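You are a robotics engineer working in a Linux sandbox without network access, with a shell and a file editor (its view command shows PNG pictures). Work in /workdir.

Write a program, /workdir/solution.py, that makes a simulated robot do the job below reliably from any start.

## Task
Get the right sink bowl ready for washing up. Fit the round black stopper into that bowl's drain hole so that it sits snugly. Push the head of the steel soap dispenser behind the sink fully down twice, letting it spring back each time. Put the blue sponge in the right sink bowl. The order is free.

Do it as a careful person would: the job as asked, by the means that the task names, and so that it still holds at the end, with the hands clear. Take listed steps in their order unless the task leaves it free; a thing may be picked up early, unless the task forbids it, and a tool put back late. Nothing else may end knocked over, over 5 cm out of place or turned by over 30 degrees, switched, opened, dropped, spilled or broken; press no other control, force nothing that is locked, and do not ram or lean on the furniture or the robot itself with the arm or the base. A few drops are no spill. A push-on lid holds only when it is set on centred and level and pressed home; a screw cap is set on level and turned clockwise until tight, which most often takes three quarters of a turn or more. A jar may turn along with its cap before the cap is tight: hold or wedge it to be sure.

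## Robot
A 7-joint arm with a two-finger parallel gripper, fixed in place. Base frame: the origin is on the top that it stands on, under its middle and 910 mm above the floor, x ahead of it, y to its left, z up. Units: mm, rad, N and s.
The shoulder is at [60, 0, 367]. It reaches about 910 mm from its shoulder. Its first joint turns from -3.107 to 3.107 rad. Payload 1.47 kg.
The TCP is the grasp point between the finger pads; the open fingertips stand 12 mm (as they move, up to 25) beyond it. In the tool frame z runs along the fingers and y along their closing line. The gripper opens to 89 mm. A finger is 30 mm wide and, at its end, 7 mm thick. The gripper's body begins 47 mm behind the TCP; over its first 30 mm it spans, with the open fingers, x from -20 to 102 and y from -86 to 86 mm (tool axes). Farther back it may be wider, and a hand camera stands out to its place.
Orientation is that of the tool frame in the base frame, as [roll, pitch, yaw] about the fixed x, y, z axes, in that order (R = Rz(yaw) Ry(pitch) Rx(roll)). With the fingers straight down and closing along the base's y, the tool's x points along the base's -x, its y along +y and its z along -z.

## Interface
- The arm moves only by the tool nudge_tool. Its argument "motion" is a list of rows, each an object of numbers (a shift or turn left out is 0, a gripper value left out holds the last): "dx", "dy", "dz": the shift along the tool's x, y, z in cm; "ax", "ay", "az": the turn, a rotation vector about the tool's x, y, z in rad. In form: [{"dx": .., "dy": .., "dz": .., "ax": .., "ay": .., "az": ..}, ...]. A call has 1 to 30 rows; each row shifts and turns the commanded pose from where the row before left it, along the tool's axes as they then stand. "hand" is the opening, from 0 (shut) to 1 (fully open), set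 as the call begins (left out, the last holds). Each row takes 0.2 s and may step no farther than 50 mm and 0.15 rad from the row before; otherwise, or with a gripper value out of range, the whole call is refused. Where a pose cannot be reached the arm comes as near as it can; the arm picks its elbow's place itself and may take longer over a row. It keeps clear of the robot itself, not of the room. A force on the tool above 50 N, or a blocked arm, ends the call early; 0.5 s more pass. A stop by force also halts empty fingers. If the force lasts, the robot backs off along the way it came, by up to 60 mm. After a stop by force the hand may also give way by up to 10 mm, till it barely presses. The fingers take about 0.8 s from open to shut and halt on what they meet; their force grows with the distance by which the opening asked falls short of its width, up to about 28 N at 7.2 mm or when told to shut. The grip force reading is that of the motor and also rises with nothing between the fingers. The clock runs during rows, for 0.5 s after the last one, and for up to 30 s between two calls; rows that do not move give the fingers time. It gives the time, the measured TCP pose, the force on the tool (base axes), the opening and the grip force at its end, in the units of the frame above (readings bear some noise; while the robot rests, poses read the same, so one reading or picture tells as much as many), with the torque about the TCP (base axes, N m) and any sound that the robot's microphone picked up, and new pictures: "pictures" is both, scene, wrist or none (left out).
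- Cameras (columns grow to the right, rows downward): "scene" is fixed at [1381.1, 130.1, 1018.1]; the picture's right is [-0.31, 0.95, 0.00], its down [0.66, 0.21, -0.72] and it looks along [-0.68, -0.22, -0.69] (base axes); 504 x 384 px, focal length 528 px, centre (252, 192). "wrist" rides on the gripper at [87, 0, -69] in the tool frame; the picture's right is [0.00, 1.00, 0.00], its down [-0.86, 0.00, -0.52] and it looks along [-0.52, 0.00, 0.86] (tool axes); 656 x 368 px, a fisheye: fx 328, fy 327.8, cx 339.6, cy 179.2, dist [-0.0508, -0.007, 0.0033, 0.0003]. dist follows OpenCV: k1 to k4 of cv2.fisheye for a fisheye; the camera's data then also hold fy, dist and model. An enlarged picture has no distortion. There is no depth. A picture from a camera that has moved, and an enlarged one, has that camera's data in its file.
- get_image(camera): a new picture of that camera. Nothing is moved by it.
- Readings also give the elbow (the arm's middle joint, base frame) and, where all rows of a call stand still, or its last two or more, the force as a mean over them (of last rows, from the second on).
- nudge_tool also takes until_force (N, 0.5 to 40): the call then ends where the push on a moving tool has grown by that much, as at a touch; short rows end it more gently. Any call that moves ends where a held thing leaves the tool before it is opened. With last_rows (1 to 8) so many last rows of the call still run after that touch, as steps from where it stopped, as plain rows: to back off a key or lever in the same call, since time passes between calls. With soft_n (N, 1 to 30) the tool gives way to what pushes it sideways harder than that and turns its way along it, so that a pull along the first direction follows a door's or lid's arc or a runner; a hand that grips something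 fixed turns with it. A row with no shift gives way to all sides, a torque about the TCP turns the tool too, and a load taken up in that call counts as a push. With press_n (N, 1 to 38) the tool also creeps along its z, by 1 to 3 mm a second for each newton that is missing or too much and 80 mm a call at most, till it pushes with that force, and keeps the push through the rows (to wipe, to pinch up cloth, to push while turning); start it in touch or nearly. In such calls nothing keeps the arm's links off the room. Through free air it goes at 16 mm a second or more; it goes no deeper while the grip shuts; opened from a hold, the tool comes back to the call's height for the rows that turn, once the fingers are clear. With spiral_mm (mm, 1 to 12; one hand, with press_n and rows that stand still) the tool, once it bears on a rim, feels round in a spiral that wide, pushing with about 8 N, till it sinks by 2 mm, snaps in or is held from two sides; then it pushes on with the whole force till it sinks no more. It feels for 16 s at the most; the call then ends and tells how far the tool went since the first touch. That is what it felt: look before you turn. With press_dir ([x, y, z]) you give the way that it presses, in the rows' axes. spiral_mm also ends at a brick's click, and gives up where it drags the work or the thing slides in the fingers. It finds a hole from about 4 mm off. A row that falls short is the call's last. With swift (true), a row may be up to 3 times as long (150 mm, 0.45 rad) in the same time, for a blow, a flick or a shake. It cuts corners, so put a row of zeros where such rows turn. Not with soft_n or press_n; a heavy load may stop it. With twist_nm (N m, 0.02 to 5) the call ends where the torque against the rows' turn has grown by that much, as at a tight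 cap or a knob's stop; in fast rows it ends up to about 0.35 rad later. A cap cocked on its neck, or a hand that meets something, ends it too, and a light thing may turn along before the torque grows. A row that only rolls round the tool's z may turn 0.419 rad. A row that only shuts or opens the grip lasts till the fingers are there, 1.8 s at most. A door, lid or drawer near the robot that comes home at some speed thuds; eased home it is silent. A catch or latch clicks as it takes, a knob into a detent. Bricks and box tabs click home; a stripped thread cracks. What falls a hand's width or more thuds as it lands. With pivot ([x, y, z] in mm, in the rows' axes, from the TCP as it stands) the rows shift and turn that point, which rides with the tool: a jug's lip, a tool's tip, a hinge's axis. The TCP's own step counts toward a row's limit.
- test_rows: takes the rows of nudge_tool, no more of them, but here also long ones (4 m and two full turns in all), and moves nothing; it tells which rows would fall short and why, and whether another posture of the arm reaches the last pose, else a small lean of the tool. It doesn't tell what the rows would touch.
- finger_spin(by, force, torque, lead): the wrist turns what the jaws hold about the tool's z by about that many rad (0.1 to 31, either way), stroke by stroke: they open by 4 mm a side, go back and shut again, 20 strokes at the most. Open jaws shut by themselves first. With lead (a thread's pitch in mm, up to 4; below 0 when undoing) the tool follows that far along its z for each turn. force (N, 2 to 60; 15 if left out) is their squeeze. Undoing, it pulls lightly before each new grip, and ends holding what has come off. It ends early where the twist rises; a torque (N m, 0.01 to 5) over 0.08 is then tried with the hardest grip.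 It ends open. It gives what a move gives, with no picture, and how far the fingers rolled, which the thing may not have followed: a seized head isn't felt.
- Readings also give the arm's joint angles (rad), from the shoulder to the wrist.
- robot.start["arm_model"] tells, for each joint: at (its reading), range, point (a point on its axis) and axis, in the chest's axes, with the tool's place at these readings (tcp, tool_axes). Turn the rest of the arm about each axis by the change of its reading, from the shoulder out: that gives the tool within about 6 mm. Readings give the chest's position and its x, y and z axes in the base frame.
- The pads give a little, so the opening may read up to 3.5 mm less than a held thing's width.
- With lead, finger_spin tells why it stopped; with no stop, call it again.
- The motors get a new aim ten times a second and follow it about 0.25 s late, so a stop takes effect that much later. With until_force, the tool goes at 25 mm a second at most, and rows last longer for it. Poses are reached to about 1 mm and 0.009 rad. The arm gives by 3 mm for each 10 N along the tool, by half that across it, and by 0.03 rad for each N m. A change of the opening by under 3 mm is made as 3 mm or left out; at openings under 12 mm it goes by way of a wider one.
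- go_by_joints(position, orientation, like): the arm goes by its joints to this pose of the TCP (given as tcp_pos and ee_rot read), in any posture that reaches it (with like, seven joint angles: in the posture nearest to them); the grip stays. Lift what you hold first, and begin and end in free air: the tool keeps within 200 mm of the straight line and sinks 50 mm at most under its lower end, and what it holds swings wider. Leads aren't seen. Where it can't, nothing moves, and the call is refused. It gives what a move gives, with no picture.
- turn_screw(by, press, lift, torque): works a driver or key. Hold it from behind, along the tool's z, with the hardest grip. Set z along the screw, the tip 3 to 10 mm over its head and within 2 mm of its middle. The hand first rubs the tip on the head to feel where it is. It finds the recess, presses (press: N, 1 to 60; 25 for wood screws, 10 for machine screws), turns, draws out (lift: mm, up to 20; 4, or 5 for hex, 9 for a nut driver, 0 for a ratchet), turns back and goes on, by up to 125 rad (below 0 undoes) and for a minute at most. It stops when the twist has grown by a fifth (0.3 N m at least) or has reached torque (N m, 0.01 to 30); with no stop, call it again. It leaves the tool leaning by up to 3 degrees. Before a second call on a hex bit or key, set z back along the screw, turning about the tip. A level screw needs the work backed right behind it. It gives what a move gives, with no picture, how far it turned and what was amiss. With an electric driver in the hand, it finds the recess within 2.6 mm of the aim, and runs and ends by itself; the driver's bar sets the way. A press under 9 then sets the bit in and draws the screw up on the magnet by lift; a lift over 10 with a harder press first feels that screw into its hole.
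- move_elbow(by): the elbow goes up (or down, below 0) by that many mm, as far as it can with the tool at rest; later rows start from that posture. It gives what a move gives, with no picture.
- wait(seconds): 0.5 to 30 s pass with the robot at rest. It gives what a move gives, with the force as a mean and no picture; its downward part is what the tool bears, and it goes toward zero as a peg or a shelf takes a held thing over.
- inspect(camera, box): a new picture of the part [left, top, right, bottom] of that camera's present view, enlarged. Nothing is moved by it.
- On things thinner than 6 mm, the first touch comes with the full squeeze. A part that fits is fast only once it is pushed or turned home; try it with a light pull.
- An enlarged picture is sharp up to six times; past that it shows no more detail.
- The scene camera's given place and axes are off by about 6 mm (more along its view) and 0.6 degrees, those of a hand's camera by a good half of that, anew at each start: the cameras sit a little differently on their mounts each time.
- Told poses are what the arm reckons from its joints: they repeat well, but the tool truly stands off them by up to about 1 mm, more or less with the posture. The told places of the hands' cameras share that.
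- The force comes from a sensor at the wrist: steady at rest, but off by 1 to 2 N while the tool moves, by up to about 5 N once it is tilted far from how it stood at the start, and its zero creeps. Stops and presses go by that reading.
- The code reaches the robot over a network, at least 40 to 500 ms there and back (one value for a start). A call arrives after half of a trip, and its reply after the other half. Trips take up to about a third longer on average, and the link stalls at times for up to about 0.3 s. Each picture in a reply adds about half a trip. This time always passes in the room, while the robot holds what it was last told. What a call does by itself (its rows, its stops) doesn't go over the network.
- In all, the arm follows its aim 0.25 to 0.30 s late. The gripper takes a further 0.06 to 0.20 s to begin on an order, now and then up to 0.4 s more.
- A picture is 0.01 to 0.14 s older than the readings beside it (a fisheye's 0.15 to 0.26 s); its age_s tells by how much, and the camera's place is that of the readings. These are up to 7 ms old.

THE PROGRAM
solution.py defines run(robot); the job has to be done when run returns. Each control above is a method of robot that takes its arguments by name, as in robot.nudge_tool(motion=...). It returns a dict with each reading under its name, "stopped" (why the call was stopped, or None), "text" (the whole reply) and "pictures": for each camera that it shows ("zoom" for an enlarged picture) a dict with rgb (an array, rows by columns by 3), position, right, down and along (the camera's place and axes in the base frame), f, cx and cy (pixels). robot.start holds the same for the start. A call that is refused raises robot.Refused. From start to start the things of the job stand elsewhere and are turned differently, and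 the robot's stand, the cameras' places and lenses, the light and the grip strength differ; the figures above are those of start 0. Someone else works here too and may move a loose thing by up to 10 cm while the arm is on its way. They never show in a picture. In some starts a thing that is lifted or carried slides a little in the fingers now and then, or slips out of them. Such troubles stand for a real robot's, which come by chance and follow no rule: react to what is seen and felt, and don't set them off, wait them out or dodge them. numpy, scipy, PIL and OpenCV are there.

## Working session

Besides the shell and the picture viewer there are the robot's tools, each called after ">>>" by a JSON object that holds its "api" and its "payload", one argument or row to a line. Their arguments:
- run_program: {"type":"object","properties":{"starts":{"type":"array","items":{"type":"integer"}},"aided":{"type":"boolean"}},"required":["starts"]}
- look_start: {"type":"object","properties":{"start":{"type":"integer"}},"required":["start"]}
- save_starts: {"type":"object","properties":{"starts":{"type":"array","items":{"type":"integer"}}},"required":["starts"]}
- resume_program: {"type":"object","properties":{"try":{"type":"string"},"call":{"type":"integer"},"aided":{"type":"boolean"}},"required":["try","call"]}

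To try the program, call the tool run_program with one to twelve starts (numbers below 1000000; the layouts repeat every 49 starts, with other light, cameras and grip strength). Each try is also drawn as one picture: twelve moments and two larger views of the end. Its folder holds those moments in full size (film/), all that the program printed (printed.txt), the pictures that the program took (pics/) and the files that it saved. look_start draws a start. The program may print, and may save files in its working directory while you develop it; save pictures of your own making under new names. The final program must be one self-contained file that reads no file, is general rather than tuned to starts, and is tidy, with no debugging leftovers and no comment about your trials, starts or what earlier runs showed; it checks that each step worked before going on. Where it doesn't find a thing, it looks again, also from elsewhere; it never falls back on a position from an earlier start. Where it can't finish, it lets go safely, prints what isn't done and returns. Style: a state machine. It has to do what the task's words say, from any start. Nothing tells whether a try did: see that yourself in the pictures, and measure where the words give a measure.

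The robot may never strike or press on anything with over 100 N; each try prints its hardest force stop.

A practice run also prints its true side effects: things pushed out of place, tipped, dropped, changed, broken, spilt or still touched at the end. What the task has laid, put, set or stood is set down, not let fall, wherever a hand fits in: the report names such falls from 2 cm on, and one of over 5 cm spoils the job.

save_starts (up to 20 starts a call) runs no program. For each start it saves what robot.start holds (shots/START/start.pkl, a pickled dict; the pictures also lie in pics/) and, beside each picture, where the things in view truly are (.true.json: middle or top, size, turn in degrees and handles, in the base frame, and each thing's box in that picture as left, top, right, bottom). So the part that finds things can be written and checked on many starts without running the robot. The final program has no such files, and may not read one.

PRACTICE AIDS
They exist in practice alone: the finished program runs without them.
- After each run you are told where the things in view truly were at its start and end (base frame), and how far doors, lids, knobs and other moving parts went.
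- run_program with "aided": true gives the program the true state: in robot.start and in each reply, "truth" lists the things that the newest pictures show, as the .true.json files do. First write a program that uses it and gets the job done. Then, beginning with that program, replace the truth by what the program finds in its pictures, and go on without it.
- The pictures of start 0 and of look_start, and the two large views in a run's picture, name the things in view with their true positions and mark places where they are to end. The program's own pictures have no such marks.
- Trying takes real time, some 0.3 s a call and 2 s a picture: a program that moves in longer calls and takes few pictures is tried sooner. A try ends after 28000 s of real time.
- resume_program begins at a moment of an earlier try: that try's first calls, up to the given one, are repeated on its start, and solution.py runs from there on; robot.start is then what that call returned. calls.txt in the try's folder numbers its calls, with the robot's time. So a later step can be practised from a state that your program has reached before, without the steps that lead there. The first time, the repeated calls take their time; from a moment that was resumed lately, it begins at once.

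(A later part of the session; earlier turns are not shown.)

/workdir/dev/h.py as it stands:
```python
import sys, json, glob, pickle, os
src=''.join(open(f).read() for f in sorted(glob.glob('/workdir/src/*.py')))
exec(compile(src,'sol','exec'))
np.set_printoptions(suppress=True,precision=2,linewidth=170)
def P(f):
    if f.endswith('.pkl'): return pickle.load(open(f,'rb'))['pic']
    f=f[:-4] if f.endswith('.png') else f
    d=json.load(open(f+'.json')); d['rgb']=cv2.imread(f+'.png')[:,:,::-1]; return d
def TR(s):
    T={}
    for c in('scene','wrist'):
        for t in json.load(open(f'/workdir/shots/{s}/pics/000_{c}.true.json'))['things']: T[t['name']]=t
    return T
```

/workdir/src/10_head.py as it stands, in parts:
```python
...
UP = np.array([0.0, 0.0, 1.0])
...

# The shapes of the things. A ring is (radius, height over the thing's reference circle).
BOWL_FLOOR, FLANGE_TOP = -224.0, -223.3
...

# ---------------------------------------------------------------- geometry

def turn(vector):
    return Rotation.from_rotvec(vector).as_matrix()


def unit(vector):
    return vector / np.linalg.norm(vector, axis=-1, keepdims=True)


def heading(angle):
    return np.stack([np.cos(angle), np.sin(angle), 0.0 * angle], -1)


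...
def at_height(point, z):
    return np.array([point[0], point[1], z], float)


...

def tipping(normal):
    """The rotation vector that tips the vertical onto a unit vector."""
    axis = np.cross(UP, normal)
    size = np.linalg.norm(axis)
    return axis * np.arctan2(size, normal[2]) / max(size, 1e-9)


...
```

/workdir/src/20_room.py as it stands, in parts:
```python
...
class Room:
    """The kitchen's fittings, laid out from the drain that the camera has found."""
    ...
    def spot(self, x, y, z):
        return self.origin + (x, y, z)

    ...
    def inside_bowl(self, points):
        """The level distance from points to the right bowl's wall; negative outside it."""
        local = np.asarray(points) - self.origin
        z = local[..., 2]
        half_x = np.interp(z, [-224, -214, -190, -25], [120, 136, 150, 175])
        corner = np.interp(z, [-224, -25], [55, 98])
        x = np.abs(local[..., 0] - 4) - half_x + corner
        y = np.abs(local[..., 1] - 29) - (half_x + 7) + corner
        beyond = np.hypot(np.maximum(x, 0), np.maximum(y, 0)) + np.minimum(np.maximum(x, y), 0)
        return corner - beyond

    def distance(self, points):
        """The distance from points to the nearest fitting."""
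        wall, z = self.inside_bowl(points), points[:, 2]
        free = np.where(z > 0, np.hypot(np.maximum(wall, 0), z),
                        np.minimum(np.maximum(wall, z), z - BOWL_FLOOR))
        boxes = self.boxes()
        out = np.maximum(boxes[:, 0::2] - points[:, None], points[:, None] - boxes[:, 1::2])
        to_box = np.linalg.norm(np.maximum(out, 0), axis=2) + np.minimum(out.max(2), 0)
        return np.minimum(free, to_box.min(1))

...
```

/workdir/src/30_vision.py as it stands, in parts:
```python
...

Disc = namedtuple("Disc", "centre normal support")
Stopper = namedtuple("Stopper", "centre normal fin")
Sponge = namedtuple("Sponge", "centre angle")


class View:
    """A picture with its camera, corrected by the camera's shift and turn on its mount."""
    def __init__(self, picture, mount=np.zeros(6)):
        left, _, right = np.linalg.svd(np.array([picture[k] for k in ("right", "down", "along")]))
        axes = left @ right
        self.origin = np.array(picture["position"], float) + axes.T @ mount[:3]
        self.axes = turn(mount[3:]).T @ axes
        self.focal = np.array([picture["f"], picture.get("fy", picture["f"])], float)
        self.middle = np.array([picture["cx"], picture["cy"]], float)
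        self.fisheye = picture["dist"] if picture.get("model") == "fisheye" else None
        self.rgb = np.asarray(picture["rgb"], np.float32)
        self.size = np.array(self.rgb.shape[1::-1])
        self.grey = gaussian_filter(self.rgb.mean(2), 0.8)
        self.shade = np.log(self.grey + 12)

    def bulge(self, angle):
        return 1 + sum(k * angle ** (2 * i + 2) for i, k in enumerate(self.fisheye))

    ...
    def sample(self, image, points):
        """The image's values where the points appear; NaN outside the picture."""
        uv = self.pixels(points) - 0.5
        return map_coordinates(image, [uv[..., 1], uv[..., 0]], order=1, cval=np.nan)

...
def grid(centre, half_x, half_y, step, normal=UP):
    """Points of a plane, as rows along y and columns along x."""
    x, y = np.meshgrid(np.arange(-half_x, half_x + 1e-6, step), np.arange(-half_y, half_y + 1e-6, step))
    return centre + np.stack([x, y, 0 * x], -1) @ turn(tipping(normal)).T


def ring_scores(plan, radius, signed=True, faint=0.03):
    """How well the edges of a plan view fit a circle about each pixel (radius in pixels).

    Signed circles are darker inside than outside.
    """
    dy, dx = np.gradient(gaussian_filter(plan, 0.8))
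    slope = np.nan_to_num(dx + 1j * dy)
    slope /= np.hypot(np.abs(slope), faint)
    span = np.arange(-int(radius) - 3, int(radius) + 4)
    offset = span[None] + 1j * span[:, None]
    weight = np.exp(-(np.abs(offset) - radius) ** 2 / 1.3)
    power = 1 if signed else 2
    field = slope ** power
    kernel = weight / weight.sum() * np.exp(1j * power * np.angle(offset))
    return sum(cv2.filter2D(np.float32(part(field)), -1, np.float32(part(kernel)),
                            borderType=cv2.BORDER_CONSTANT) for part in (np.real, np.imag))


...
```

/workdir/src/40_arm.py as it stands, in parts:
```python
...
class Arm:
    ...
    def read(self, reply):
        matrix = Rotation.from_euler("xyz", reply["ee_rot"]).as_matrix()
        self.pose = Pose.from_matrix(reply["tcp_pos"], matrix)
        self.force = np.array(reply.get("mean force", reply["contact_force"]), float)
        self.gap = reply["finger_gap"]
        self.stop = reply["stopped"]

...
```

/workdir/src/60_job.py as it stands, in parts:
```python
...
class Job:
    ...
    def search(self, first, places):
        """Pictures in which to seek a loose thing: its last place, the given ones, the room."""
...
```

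View /tmp/m.png

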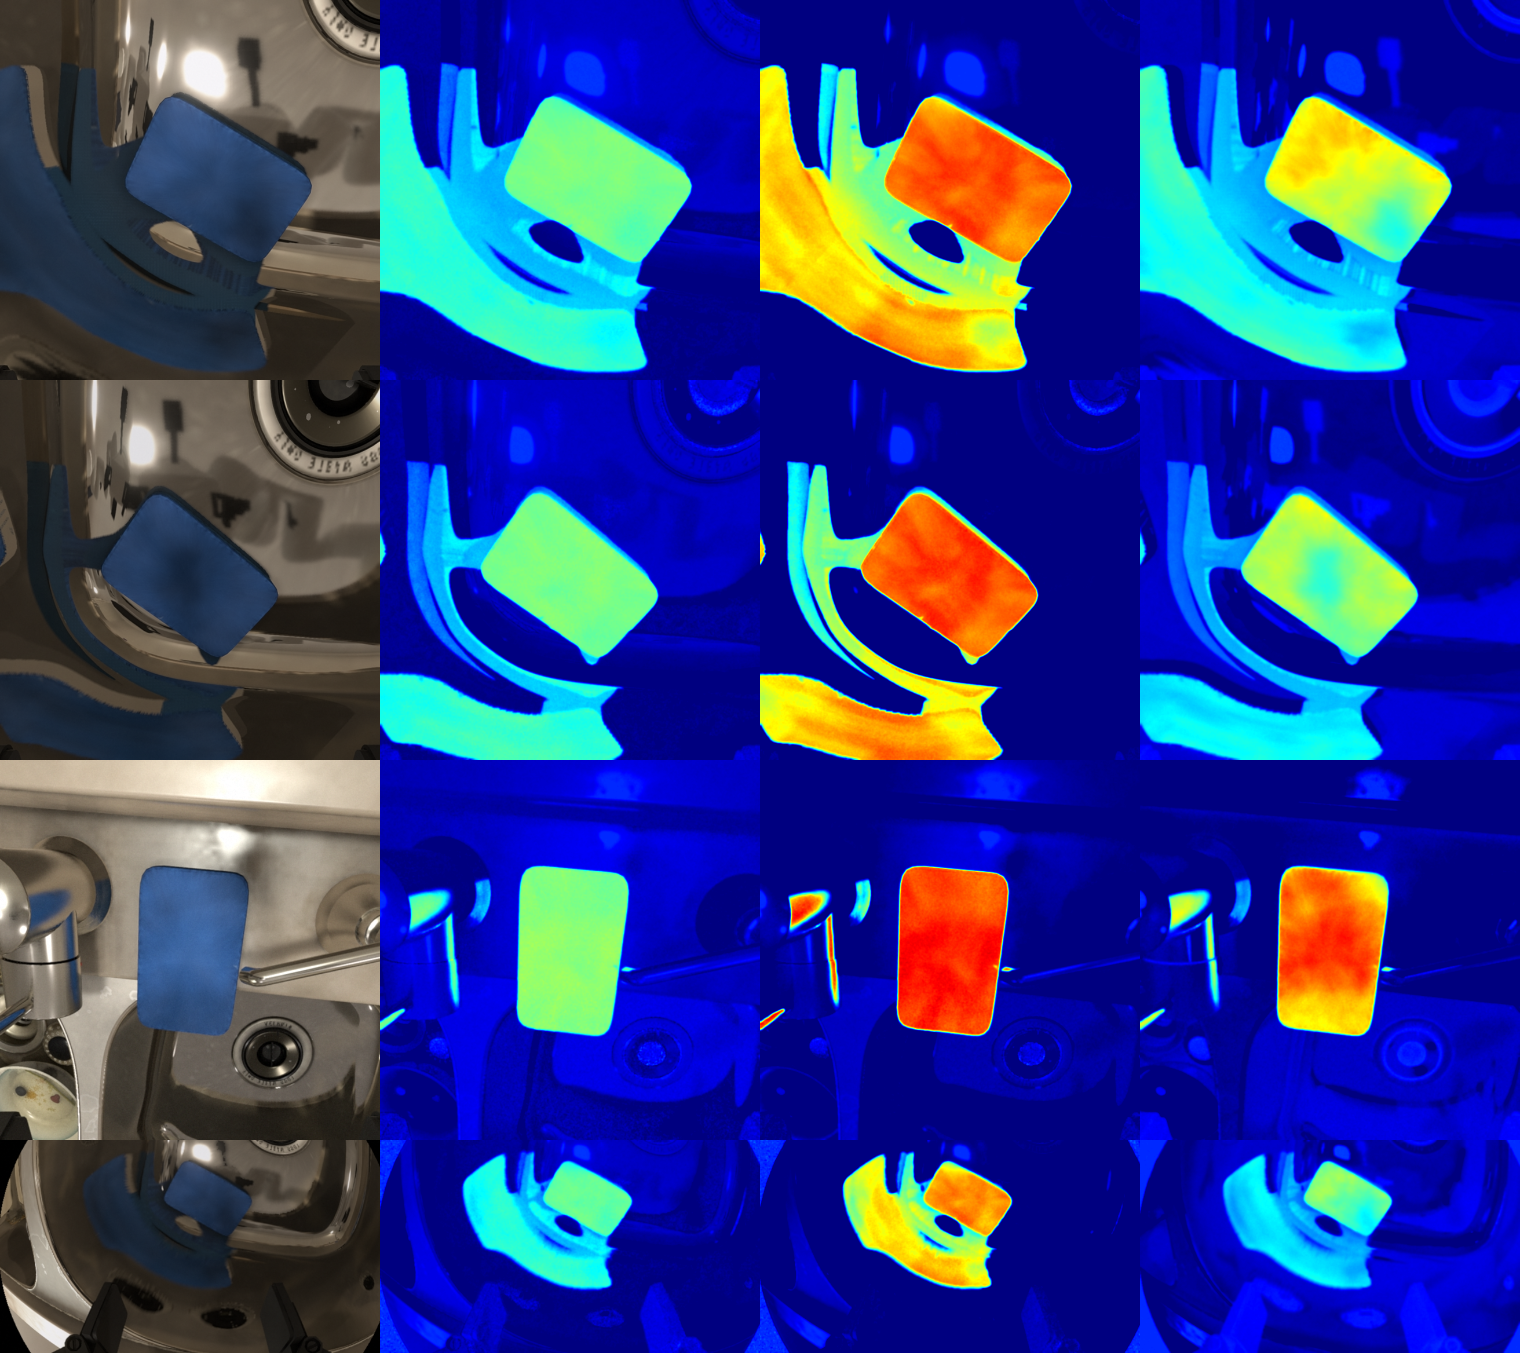

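```bash
cd /workdir && cp -r src /tmp/src_v1 && python3 - <<'EOF'
import re
h=open('src/10_head.py').read()
a=h.index('# The shapes of the things.'); b=h.index('# ---------------------------------------------------------------- geometry')
h=h[:a]+'''# The things. An outline is a rounded rectangle (a circle where both halves are 0) that lies
# `height` over the middle of the thing's top.
Outline = namedtuple("Outline", "half_x half_y radius height")
BOWL_FLOOR, FLANGE_TOP = -224.0, -223.3
DRAIN_HOLE, DRAIN_FLANGE = Outline(0, 0, 43.0, 0), Outline(0, 0, 56.0, 0)
STOPPER_RINGS = [Outline(0, 0, 44.5, 0), Outline(0, 0, 22.0, -6.0)]    # its rim and its cup
STOPPER_HEIGHT = 15.5
SEATED_RIM = 1.8                        # the seated stopper's rim over the drain's flange
FIN_DEPTH, CUP_DEPTH = 2.0, 11.2        # under the rim: the fin's top, fingertips beside the fin
FIN_GAP = 8.8                           # the opening that straddles the fin inside the cup
PUMP_HEAD = Outline(0, 0, 11.5, 0)
PUMP_HEIGHT, PUMP_STROKE = 94.0, 14.0
SPONGE_TOP = Outline(47.5, 26.5, 9.0, 0)
SPONGE_LENGTH, SPONGE_WIDTH, SPONGE_HEIGHT = 113.0, 71.0, 20.0
SPONGE_SQUEEZE, SPONGE_RELEASE = 48.0, 82.0     # openings that hold it and let it go


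'''+h[b:]
h=h.replace('''def tipping(normal):''','''def beyond(points, half_x, half_y, radius):
    """The signed level distance from points to a rounded rectangle about the origin."""
    x, y = np.abs(points[..., 0]) - half_x, np.abs(points[..., 1]) - half_y
    return np.hypot(np.maximum(x, 0), np.maximum(y, 0)) + np.minimum(np.maximum(x, y), 0) - radius


def tipping(normal):''')
open('src/10_head.py','w').write(h)

r=open('src/20_room.py').read()
a=r.index('        local = np.asarray(points) - self.origin'); b=r.index('    def distance(self, points)')
r=r[:a]+'''        local = np.asarray(points) - self.spot(4, 29, 0)
        half = np.interp(local[..., 2], [-224, -214, -190, -25], [120, 136, 150, 175])
        corner = np.interp(local[..., 2], [-224, -25], [55, 98])
        return -beyond(local, half - corner, half + 7 - corner, corner)

'''+r[b:]
open('src/20_room.py','w').write(r)

v=open('src/30_vision.py').read()
v=v.replace('''Disc = namedtuple("Disc", "centre normal support")
Stopper = namedtuple("Stopper", "centre normal fin")
Sponge = namedtuple("Sponge", "centre angle")
''','''# The middle of a thing's top, its normal, the direction of its length (of the stopper: its
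# fin), and the share of each of its outlines that the picture's edges bear out.
Fit = namedtuple("Fit", "centre normal length support")
''')
v=v.replace('''        self.shade = np.log(self.grey + 12)
''','''        self.shade = np.log(self.grey + 12)
        red, _, blue = np.moveaxis(gaussian_filter(self.rgb, (1, 1, 0)), 2, 0)
        self.warmth = (red - blue) / (red + blue + 20)      # about -0.4 on the sponge
''')
a=v.index('def ring_scores(')
v=v[:a]+'''def edge_field(plan, faint):
    """The edges of a plan view as complex numbers, of size 1 where they are well over `faint`."""
    dy, dx = np.gradient(gaussian_filter(plan, 0.8))
    slope = np.nan_to_num(dx + 1j * dy)
    return slope / np.hypot(np.abs(slope), faint)


def outline_scores(edges, step, outline, angle=0.0, signed=True):
    """How well the edges fit an outline about each pixel; a signed one is darker inside."""
    reach = step * (int((np.hypot(outline.half_x, outline.half_y) + outline.radius) / step) + 3)
    patch = grid(np.zeros(3), reach, reach, step) @ turn(angle * UP)
    distance = beyond(patch, *outline[:3]) / step
    dy, dx = np.gradient(distance)
    weight = np.exp(-distance ** 2 / 1.3)
    power = 1 if signed else 2
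    field = edges ** power
    kernel = weight / weight.sum() * np.exp(1j * power * np.arctan2(dy, dx))
    return sum(cv2.filter2D(np.float32(part(field)), -1, np.float32(part(kernel)),
                            borderType=cv2.BORDER_CONSTANT) for part in (np.real, np.imag))


def ring_scores(view, points, step, ring, normal=UP, faint=0.03, signed=True):
    """How well a ring of a thing fits, for the thing's top at each point of a grid."""
    plan = view.sample(view.shade, points + ring.height * normal)
    return outline_scores(edge_field(plan, faint), step, ring, signed=signed)


def peaks(scores, least, count):
    """The indices of the best local maxima of a score map."""
    tops = np.argwhere((scores == maximum_filter(scores, 15)) & (scores >= least))
    return sorted(map(tuple, tops), key=lambda top: -scores[top])[:count]


def fit_outlines(view, image, centre, frame, outlines, slack, widths=(3.0, 2.0, 1.2, 0.8)):
    """Fit a thing's outlines to the edges near them; `slack` is the tilt to be expected."""
    directions = heading(np.arange(96) * 2 * np.pi / 96)
    state = np.r_[centre, np.zeros(3)]

    def axes(values):
        return frame @ turn(values[3:])

    def edge_rays(outline, width):
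        half = np.array([outline.half_x, outline.half_y, 0])
        outside = directions * (1.3 * half + outline.radius)
        core = np.clip(outside, -half, half)
        radii = outline.radius + np.arange(-width - 0.5, width + 0.55, 0.1)
        spokes = core[:, None] + unit(outside - core)[:, None] * radii[:, None] + outline.height * UP
        spokes = state[:3] + spokes @ axes(state).T
        rise = gaussian_filter1d(view.sample(image, spokes), 2.0, axis=1, order=1)
        best = np.nan_to_num(rise).argmax(1)
        seen = np.isfinite(rise).all(1) & (best > 2) & (best < len(radii) - 3)
        return spokes[np.arange(len(spokes)), best][seen] - view.origin

    def misses(values, rays):
        eye = (view.origin - values[:3]) @ axes(values)
        local = [ray @ axes(values) for ray in rays]
        return [beyond(eye + ray * ((outline.height - eye[2]) / ray[:, 2:]), *outline[:3])
                for outline, ray in zip(outlines, local)]

    support = [0.0] * len(outlines)
    for width in widths:
        rays = [edge_rays(outline, width) for outline in outlines]
        if sum(len(ray) for ray in rays) < 20:
            support = [0.0] * len(outlines)
            break
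        state = least_squares(
            lambda values: np.r_[np.concatenate(misses(values, rays)) / (0.25 * width),
                                 values[3:] / (slack, slack, 1.0)],
            state, loss="cauchy", x_scale=[1, 1, 1, 0.02, 0.02, 0.02]).x
        support = [float((np.abs(miss) < 0.44 * width).sum()) / len(directions)
                   for miss in misses(state, rays)]
    return Fit(state[:3], axes(state)[:, 2], axes(state)[:, 0], support)


def laid_flat(fit, view, levels, tolerance):
    """A fit that lies level at about a known height, moved along its line of sight onto it."""
    level = min(levels, key=lambda z: abs(z - fit.centre[2]))
    if abs(level - fit.centre[2]) > tolerance or fit.normal[2] < np.cos(0.05):
        return fit
    sight = fit.centre - view.origin
    return Fit(fit.centre + sight * (level - fit.centre[2]) / sight[2], UP,
               unit(at_height(fit.length, 0.0)), fit.support)


def spot_drains(view):
    """Candidates for the drain: a black hole in a bright flange, down at a bowl's floor."""
    points = grid(np.array([600.0, -150.0, FLANGE_TOP]), 450, 400, 2.0)
    hole, flange = (ring_scores(view, points, 2.0, ring) for ring in (DRAIN_HOLE, DRAIN_FLANGE))
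    return [points[top] for top in peaks(0.6 * hole - 0.4 * flange, 0.55, 3)]


def measure_drain(view, guess):
    points = grid(guess, 90, 90, 1.0)
    for top in peaks(ring_scores(view, points, 1.0, DRAIN_HOLE, faint=0.1), 0.3, 1):
        fit = fit_outlines(view, view.grey, points[top], np.eye(3), [DRAIN_HOLE], 0.01)
        if fit.support[0] > 0.6:
            return fit
    return None


def calibrate(sightings):
    """The drain's place and the camera's mounting error, from (view, fit) of the drain."""
    def misfits(values):
        drain, shift, twist = values[:3], values[3:6], turn(values[6:] / 1000)
        misses = [[(drain[2] - FLANGE_TOP) / 0.7], shift / (3, 3, 5), values[6:] / 5]
        for view, fit in sightings:
            local = view.axes @ (fit.centre - view.origin)
            seen = view.origin + view.axes.T @ (shift + twist @ local)
            normal = view.axes.T @ twist @ view.axes @ fit.normal
            misses += [(seen - drain) / 0.45, normal[:2] / 0.002]
        return np.concatenate(misses)

    start = np.r_[sightings[0][1].centre, np.zeros(6)]
    values = least_squares(misfits, start, loss="soft_l1").x
    return values[:3], np.r_[values[3:6], values[6:] / 1000]


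def surfaces(room, height, step):
    """Grids at a height over the counter and over the right bowl's floor, and where they hold."""
    counter = grid(room.spot(0, 20, height), 460, 340, step)
    floor = grid(room.spot(4, 29, BOWL_FLOOR + height), 210, 210, step)
    return (counter, room.inside_bowl(counter) < 10), (floor, room.inside_bowl(floor) > 15)


def spot_stoppers(view, room):
    """Places where the stopper may lie, the likeliest first."""
    found = []
    for points, valid in surfaces(room, STOPPER_HEIGHT, 2.0):
        scores = valid * sum(ring_scores(view, points, 2.0, ring) for ring in STOPPER_RINGS) / 2
        found += [(scores[top], points[top]) for top in peaks(scores, 0.3, 3)]
    return [point for _, point in sorted(found, key=lambda peak: -peak[0])]


def measure_rim(view, guess, reach, normal=UP):
    """The stopper's rim and cup, sought within `reach` of a guess; None if nothing fits at all."""
    points = grid(guess, 50 + reach, 50 + reach, 1.0, normal)
    scores = sum(ring_scores(view, points, 1.0, ring, normal) for ring in STOPPER_RINGS)
    near = np.linalg.norm(points - guess, axis=2) <= reach
    fits = [fit_outlines(view, view.shade, points[top], turn(tipping(normal)), STOPPER_RINGS, 0.05)
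            for top in peaks(scores * near, 0.2, 2)]
    return max(fits, key=lambda fit: sum(fit.support), default=None)


def fin_direction(view, fit):
    """The direction of the straight fin across the stopper's cup, and how clearly it shows."""
    frame = turn(tipping(fit.normal))
    angles = np.radians(np.arange(180.0))
    along, across = np.linspace(-20, 20, 80), np.linspace(-2.6, 2.6, 27)
    local = (heading(angles)[:, None, None] * along[:, None, None]
             + heading(angles + np.pi / 2)[:, None, None] * across[:, None])
    strips = view.sample(view.shade, fit.centre + (local - FIN_DEPTH * UP) @ frame.T)
    sideways = np.nan_to_num(gaussian_filter(strips, (0, 1.5, 1.2), order=(0, 0, 1))) / 0.2
    lengthways = np.nan_to_num(gaussian_filter(strips, (0, 0.6, 1.2), order=(0, 1, 0))) / 0.5
    straight = sideways / np.sqrt(sideways ** 2 + 4 * lengthways ** 2 + 0.04 ** 2)
    pieces = (straight.reshape(len(angles), 5, -1, len(across)).mean(2) ** 2).mean(2)
    scores = gaussian_filter1d(np.exp(np.log(pieces + 0.01).mean(1)), 1.5, mode="wrap")
    best = int(scores.argmax())
    rival = np.roll(scores, -best)[20:-20].max()
    return frame @ heading(angles[best]), float(scores[best] / rival)


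def measure_pump(views, middle, half):
    """The top of the pump's head: a small circle at the same place and height in every view."""
    found = []
    for rise in np.arange(-6.0, 6.1, 2.0) if len(views) > 1 else [0.0]:
        points = grid(middle + rise * UP, half[0], half[1], 0.5)
        each = [ring_scores(view, points, 0.5, PUMP_HEAD, faint=0.02, signed=False) for view in views]
        scores = (np.mean(each, 0) + np.min(each, 0)) / 2
        found += [(scores[top], points[top]) for top in peaks(scores, 0.3, 1)]
    return max(found, key=lambda peak: peak[0])[1] if found else None


def sponge_peaks(view, points, valid):
    """Places of a 2 mm grid with a blue top of the sponge's outline, as (score, point, angle)."""
    plan = view.sample(view.warmth, points)
    edges, angles = edge_field(plan, 0.02), np.arange(36) * np.pi / 36
    scores = np.array([outline_scores(edges, 2.0, SPONGE_TOP, angle) for angle in angles])
    best = scores.max(0) * (valid & (cv2.blur(np.float32(plan < -0.16), (21, 21)) > 0.7))
    return [(best[top], points[top], angles[scores.argmax(0)[top]]) for top in peaks(best, 0.25, 2)]


def spot_sponges(view, room):
    """Places where the sponge may lie, the likeliest first."""
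    found = [peak for points, valid in surfaces(room, SPONGE_HEIGHT, 2.0)
             for peak in sponge_peaks(view, points, valid)]
    return [point for _, point, _ in sorted(found, key=lambda peak: -peak[0])]


def measure_sponge(view, guess):
    """The sponge's top, sought about a guess; None if nothing fits at all."""
    fits = [fit_outlines(view, view.warmth, point, turn(angle * UP), [SPONGE_TOP], 0.1, (8, 5, 3, 2))
            for _, point, angle in sponge_peaks(view, grid(guess, 130, 130, 2.0), True)]
    return max(fits, key=lambda fit: fit.support[0], default=None)
'''
open('src/30_vision.py','w').write(v)
EOF
cat > dev/ev1.py <<'EOF'
exec(open('/workdir/dev/h.py').read())
import re,time
for run in sorted(glob.glob('/workdir/runs/01[12]_*')):
    t=open(run+'/printed.txt').read()
    m=re.search(r'calibrate #\d+ \[\[(.*?)\] \[(.*?)\] \[(.*?)\]\]',t); d,s,r=[np.array(x.split(),float) for x in m.groups()]
    mount=np.r_[s,r/1000]; room=Room(d); print(run,d)
    for f in sorted(glob.glob(run+'/pics/*_zoom.png'))[5:22]:
        v=View(P(f),mount); ax=v.axes[2]
        for z in (15.5,-215):
            g=v.origin+ax*(z-v.origin[2])/ax[2]
            if z>v.origin[2] or np.linalg.norm(g-v.origin)>260: continue
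            fit=measure_rim(v,g,25)
            if fit and min(fit.support)>0.55:
                fin,cl=fin_direction(v,fit)
                print('  ',f[-12:],fit.centre,fit.normal[:2],np.array(fit.support),'yaw %.0f clarity %.2f'%((np.degrees(np.arctan2(fin[1],fin[0]))-90)%180,cl))
EOF
python3 dev/ev1.py
```

```text
/workdir/runs/011_start0 [ 571.7 -199.9 -223.3]
   034_zoom.png [729.59  72.42  17.11] [-0.  0.] [0.74 0.77] yaw 7 clarity 3.71
/workdir/runs/012_start12 [ 571.2 -201.  -223.4]
   034_zoom.png [303.38  26.72  15.91] [-0.   -0.01] [0.58 0.86] yaw 171 clarity 2.43
/workdir/runs/012_start15 [ 622.2 -202.6 -223.3]
   032_zoom.png [764.42  78.01  17.  ] [-0.  0.] [0.65 0.86] yaw 23 clarity 2.93
   047_zoom.png [700.73  64.05  16.91] [-0.  0.] [0.73 0.81] yaw 21 clarity 3.31
/workdir/runs/012_start20 [ 570.7 -203.1 -223.4]
   050_zoom.png [700.54  58.07  16.67] [-0.   -0.01] [0.57 0.9 ] yaw 143 clarity 3.05
/workdir/runs/012_start3 [ 571.9 -201.  -223.4]
   032_zoom.png [809.87  80.94  16.77] [-0.01 -0.  ] [0.86 0.85] yaw 82 clarity 3.15
   047_zoom.png [808.69  80.5   17.04] [-0.01 -0.  ] [0.82 0.89] yaw 82 clarity 3.04
   063_zoom.png [698.01  66.22  16.7 ] [-0.01 -0.  ] [0.85 0.83] yaw 80 clarity 1.94
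/workdir/runs/012_start37 [ 570.3 -201.4 -223.3]
   032_zoom.png [361.96 -18.97  16.6 ] [-0.    0.02] [0.59 0.83] yaw 180 clarity 3.24
/workdir/runs/012_start41 [ 520.6 -202.7 -223.2]
   032_zoom.png [313.52   3.92  17.11] [-0.01  0.  ] [0.7  0.92] yaw 75 clarity 4.70
/workdir/runs/012_start7 [ 669.  -201.  -223.3]
   042_zoom.png [855.78  78.78  15.85] [0.01 0.  ] [0.73 0.86] yaw 22 clarity 3.96
   063_zoom.png [851.56  79.08  15.74] [0. 0.] [0.71 0.85] yaw 23 clarity 4.04
   080_zoom.png [694.56  66.53  16.41] [0.   0.01] [0.76 0.77] yaw 25 clarity 4.69
   098_zoom.png [ 671.32 -111.96 -208.24] [0.   0.01] [0.61 0.98] yaw 30 clarity 4.30
/workdir/runs/012_start9 [ 621.4 -202.5 -223.2]
```

```bash
cd /workdir && sed -i 's/ax=v.axes\[2\]/ax=np.r_[(v.size\/2-v.middle)\/v.focal,1]@v.axes/; s/\[5:22\]/[5:40]/' dev/ev1.py && python3 dev/ev1.py 2>&1 | cut -c1-110; cat runs/011_start0/pics/030_zoom.json | head -c 600
```

```text
/workdir/runs/011_start0 [ 571.7 -199.9 -223.3]
   030_zoom.png [728.91  70.88  15.52] [ 0.   -0.01] [0.93 0.82] yaw 6 clarity 3.52
   034_zoom.png [729.58  72.42  17.08] [-0. -0.] [0.73 0.76] yaw 7 clarity 3.70
   054_zoom.png [ 571.5  -199.94 -221.83] [ 0.02 -0.01] [1.   0.76] yaw 8 clarity 3.40
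   124_zoom.png [ 571.32 -199.77 -221.88] [ 0.01 -0.01] [0.91 0.85] yaw 9 clarity 3.88
/workdir/runs/012_start12 [ 571.2 -201.  -223.4]
   030_zoom.png [302.35  28.71  14.81] [-0.   -0.01] [0.97 0.99] yaw 172 clarity 3.32
   034_zoom.png [303.38  26.72  15.92] [-0.   -0.01] [0.59 0.85] yaw 171 clarity 2.43
   055_zoom.png [ 571.2  -198.25 -221.72] [-0.01  0.  ] [0.65 1.  ] yaw 172 clarity 3.18
   124_zoom.png [ 571.52 -198.62 -221.45] [ 0.01 -0.02] [0.84 0.67] yaw 171 clarity 3.02
/workdir/runs/012_start15 [ 622.2 -202.6 -223.3]
   028_zoom.png [764.07  75.78  15.37] [-0. -0.] [0.94 0.79] yaw 22 clarity 4.80
   032_zoom.png [764.4   78.03  16.97] [-0.  0.] [0.65 0.86] yaw 22 clarity 2.83
   044_zoom.png [700.78  62.28  15.35] [-0.   -0.01] [0.94 0.84] yaw 19 clarity 4.44
   047_zoom.png [700.72  64.04  16.92] [-0.  0.] [0.72 0.82] yaw 21 clarity 3.31
   071_zoom.png [ 622.29 -202.44 -221.57] [-0.   -0.01] [0.86 0.99] yaw 21 clarity 5.00
   144_zoom.png [ 622.24 -202.64 -221.4 ] [-0.   -0.01] [0.84 0.99] yaw 21 clarity 4.76
/workdir/runs/012_start20 [ 570.7 -203.1 -223.4]
   031_zoom.png [790.14  59.77  15.36] [-0. -0.] [0.94 0.81] yaw 143 clarity 2.79
   047_zoom.png [700.23  59.62  15.07] [-0. -0.] [0.95 0.92] yaw 143 clarity 2.94
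   050_zoom.png [700.53  58.06  16.66] [-0.   -0.01] [0.58 0.91] yaw 143 clarity 3.05
   075_zoom.png [ 570.52 -199.29 -220.36] [-0.02 -0.03] [0.7  0.98] yaw 143 clarity 3.99
   157_zoom.png [ 570.39 -199.25 -220.01] [-0.02 -0.03] [0.74 1.  ] yaw 143 clarity 3.28
/workdir/runs/012_start3 [ 571.9 -201.  -223.4]
   028_zoom.png [809.94  80.7   15.43] [-0. -0.] [1.   0.94] yaw 82 clarity 3.10
   032_zoom.png [809.86  80.94  16.74] [-0.01 -0.  ] [0.86 0.85] yaw 82 clarity 3.15
   044_zoom.png [809.2   80.2   15.79] [-0.   -0.01] [1.   0.92] yaw 82 clarity 3.16
   047_zoom.png [808.69  80.5   17.06] [-0.01 -0.01] [0.81 0.89] yaw 82 clarity 3.04
   060_zoom.png [698.39  65.72  15.66] [-0.   -0.01] [1. 1.] yaw 80 clarity 3.81
   063_zoom.png [698.02  66.22  16.7 ] [-0.01 -0.  ] [0.85 0.83] yaw 80 clarity 1.94
   154_zoom.png [ 569.04 -198.78 -221.69] [-0.  0.] [0.84 0.99] yaw 76 clarity 3.14
   157_zoom.png [ 569.3  -198.7  -220.04] [-0.01  0.  ] [0.78 0.89] yaw 76 clarity 4.33
/workdir/runs/012_start37 [ 570.3 -201.4 -223.3]
   028_zoom.png [360.64 -21.01  15.29] [ 0. -0.] [0.92 0.84] yaw 180 clarity 3.89
   032_zoom.png [361.97 -18.97  16.6 ] [-0.    0.01] [0.57 0.83] yaw 180 clarity 3.24
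   052_zoom.png [ 569.82 -204.59 -221.18] [-0. -0.] [0.84 0.8 ] yaw 1 clarity 3.53
   125_zoom.png [ 569.95 -204.42 -221.03] [-0.01 -0.  ] [0.83 0.91] yaw 1 clarity 3.53
/workdir/runs/012_start41 [ 520.6 -202.7 -223.2]
   028_zoom.png [314.28   3.86  15.71] [ 0.   -0.01] [0.96 0.99] yaw 75 clarity 4.65
   032_zoom.png [313.52   3.92  17.11] [-0.01  0.  ] [0.7  0.92] yaw 75 clarity 4.71
   051_zoom.png [ 522.17 -202.44 -221.06] [ 0. -0.] [0.8  0.98] yaw 76 clarity 2.77
   054_zoom.png [ 522.38 -204.18 -221.69] [ 0.01 -0.01] [0.79 0.98] yaw 75 clarity 2.98
/workdir/runs/012_start7 [ 669.  -201.  -223.3]
   034_zoom.png [855.42  76.98  13.99] [-0.01 -0.02] [0.99 0.99] yaw 21 clarity 3.66
   037_zoom.png [856.5   76.    14.22] [0.   0.02] [0.89 0.7 ] yaw 21 clarity 3.32
   042_zoom.png [855.78  78.78  15.83] [0.01 0.  ] [0.72 0.86] yaw 22 clarity 3.96
   055_zoom.png [851.24  77.37  14.2 ] [-0.01 -0.02] [0.98 1.  ] yaw 23 clarity 3.82
   059_zoom.png [852.54  76.5   14.07] [0.   0.02] [0.93 0.65] yaw 22 clarity 3.92
   063_zoom.png [851.56  79.08  15.72] [0. 0.] [0.7  0.85] yaw 23 clarity 4.04
   076_zoom.png [693.57  64.68  15.07] [ 0.01 -0.  ] [1.   0.82] yaw 22 clarity 3.08
   080_zoom.png [694.56  66.52  16.39] [0.   0.01] [0.74 0.77] yaw 25 clarity 4.70
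   095_zoom.png [ 670.57 -113.34 -209.32] [ 0. -0.] [0.98 0.99] yaw 30 clarity 2.85
   098_zoom.png [ 671.31 -111.95 -208.24] [0.   0.01] [0.61 0.98] yaw 30 clarity 4.30
   118_zoom.png [ 665.88 -203.19 -221.99] [ 0.   -0.01] [0.84 0.99] yaw 72 clarity 2.71
   122_zoom.png [ 666.44 -204.95 -222.28] [ 0.01 -0.  ] [0.96 1.  ] yaw 73 clarity 3.10
/workdir/runs/012_start9 [ 621.4 -202.5 -223.2]
   028_zoom.png [544.78  54.1   15.63] [ 0. -0.] [0.97 0.83] yaw 45 clarity 3.78
   064_zoom.png [ 607.85 -224.86 -209.32] [-0.   -0.01] [0.74 0.99] yaw 43 clarity 4.22
   087_zoom.png [ 620.7  -204.6  -221.45] [ 0.01 -0.  ] [0.84 0.9 ] yaw 53 clarity 4.26
   154_zoom.png [ 620.82 -204.38 -221.23] [ 0. -0.] [0.82 0.92] yaw 52 clarity 3.87
{"position": [795.9, 78.2, 205.5], "right": [0.1043, -0.9946, -0.0033], "down": [-0.8503, -0.0909, 0.5185], "along": [-0.5159, -0.0514, -0.855], "f": 737.9, "cx": 311.0, "cy": 516.9, "age_s": 0.184}
```

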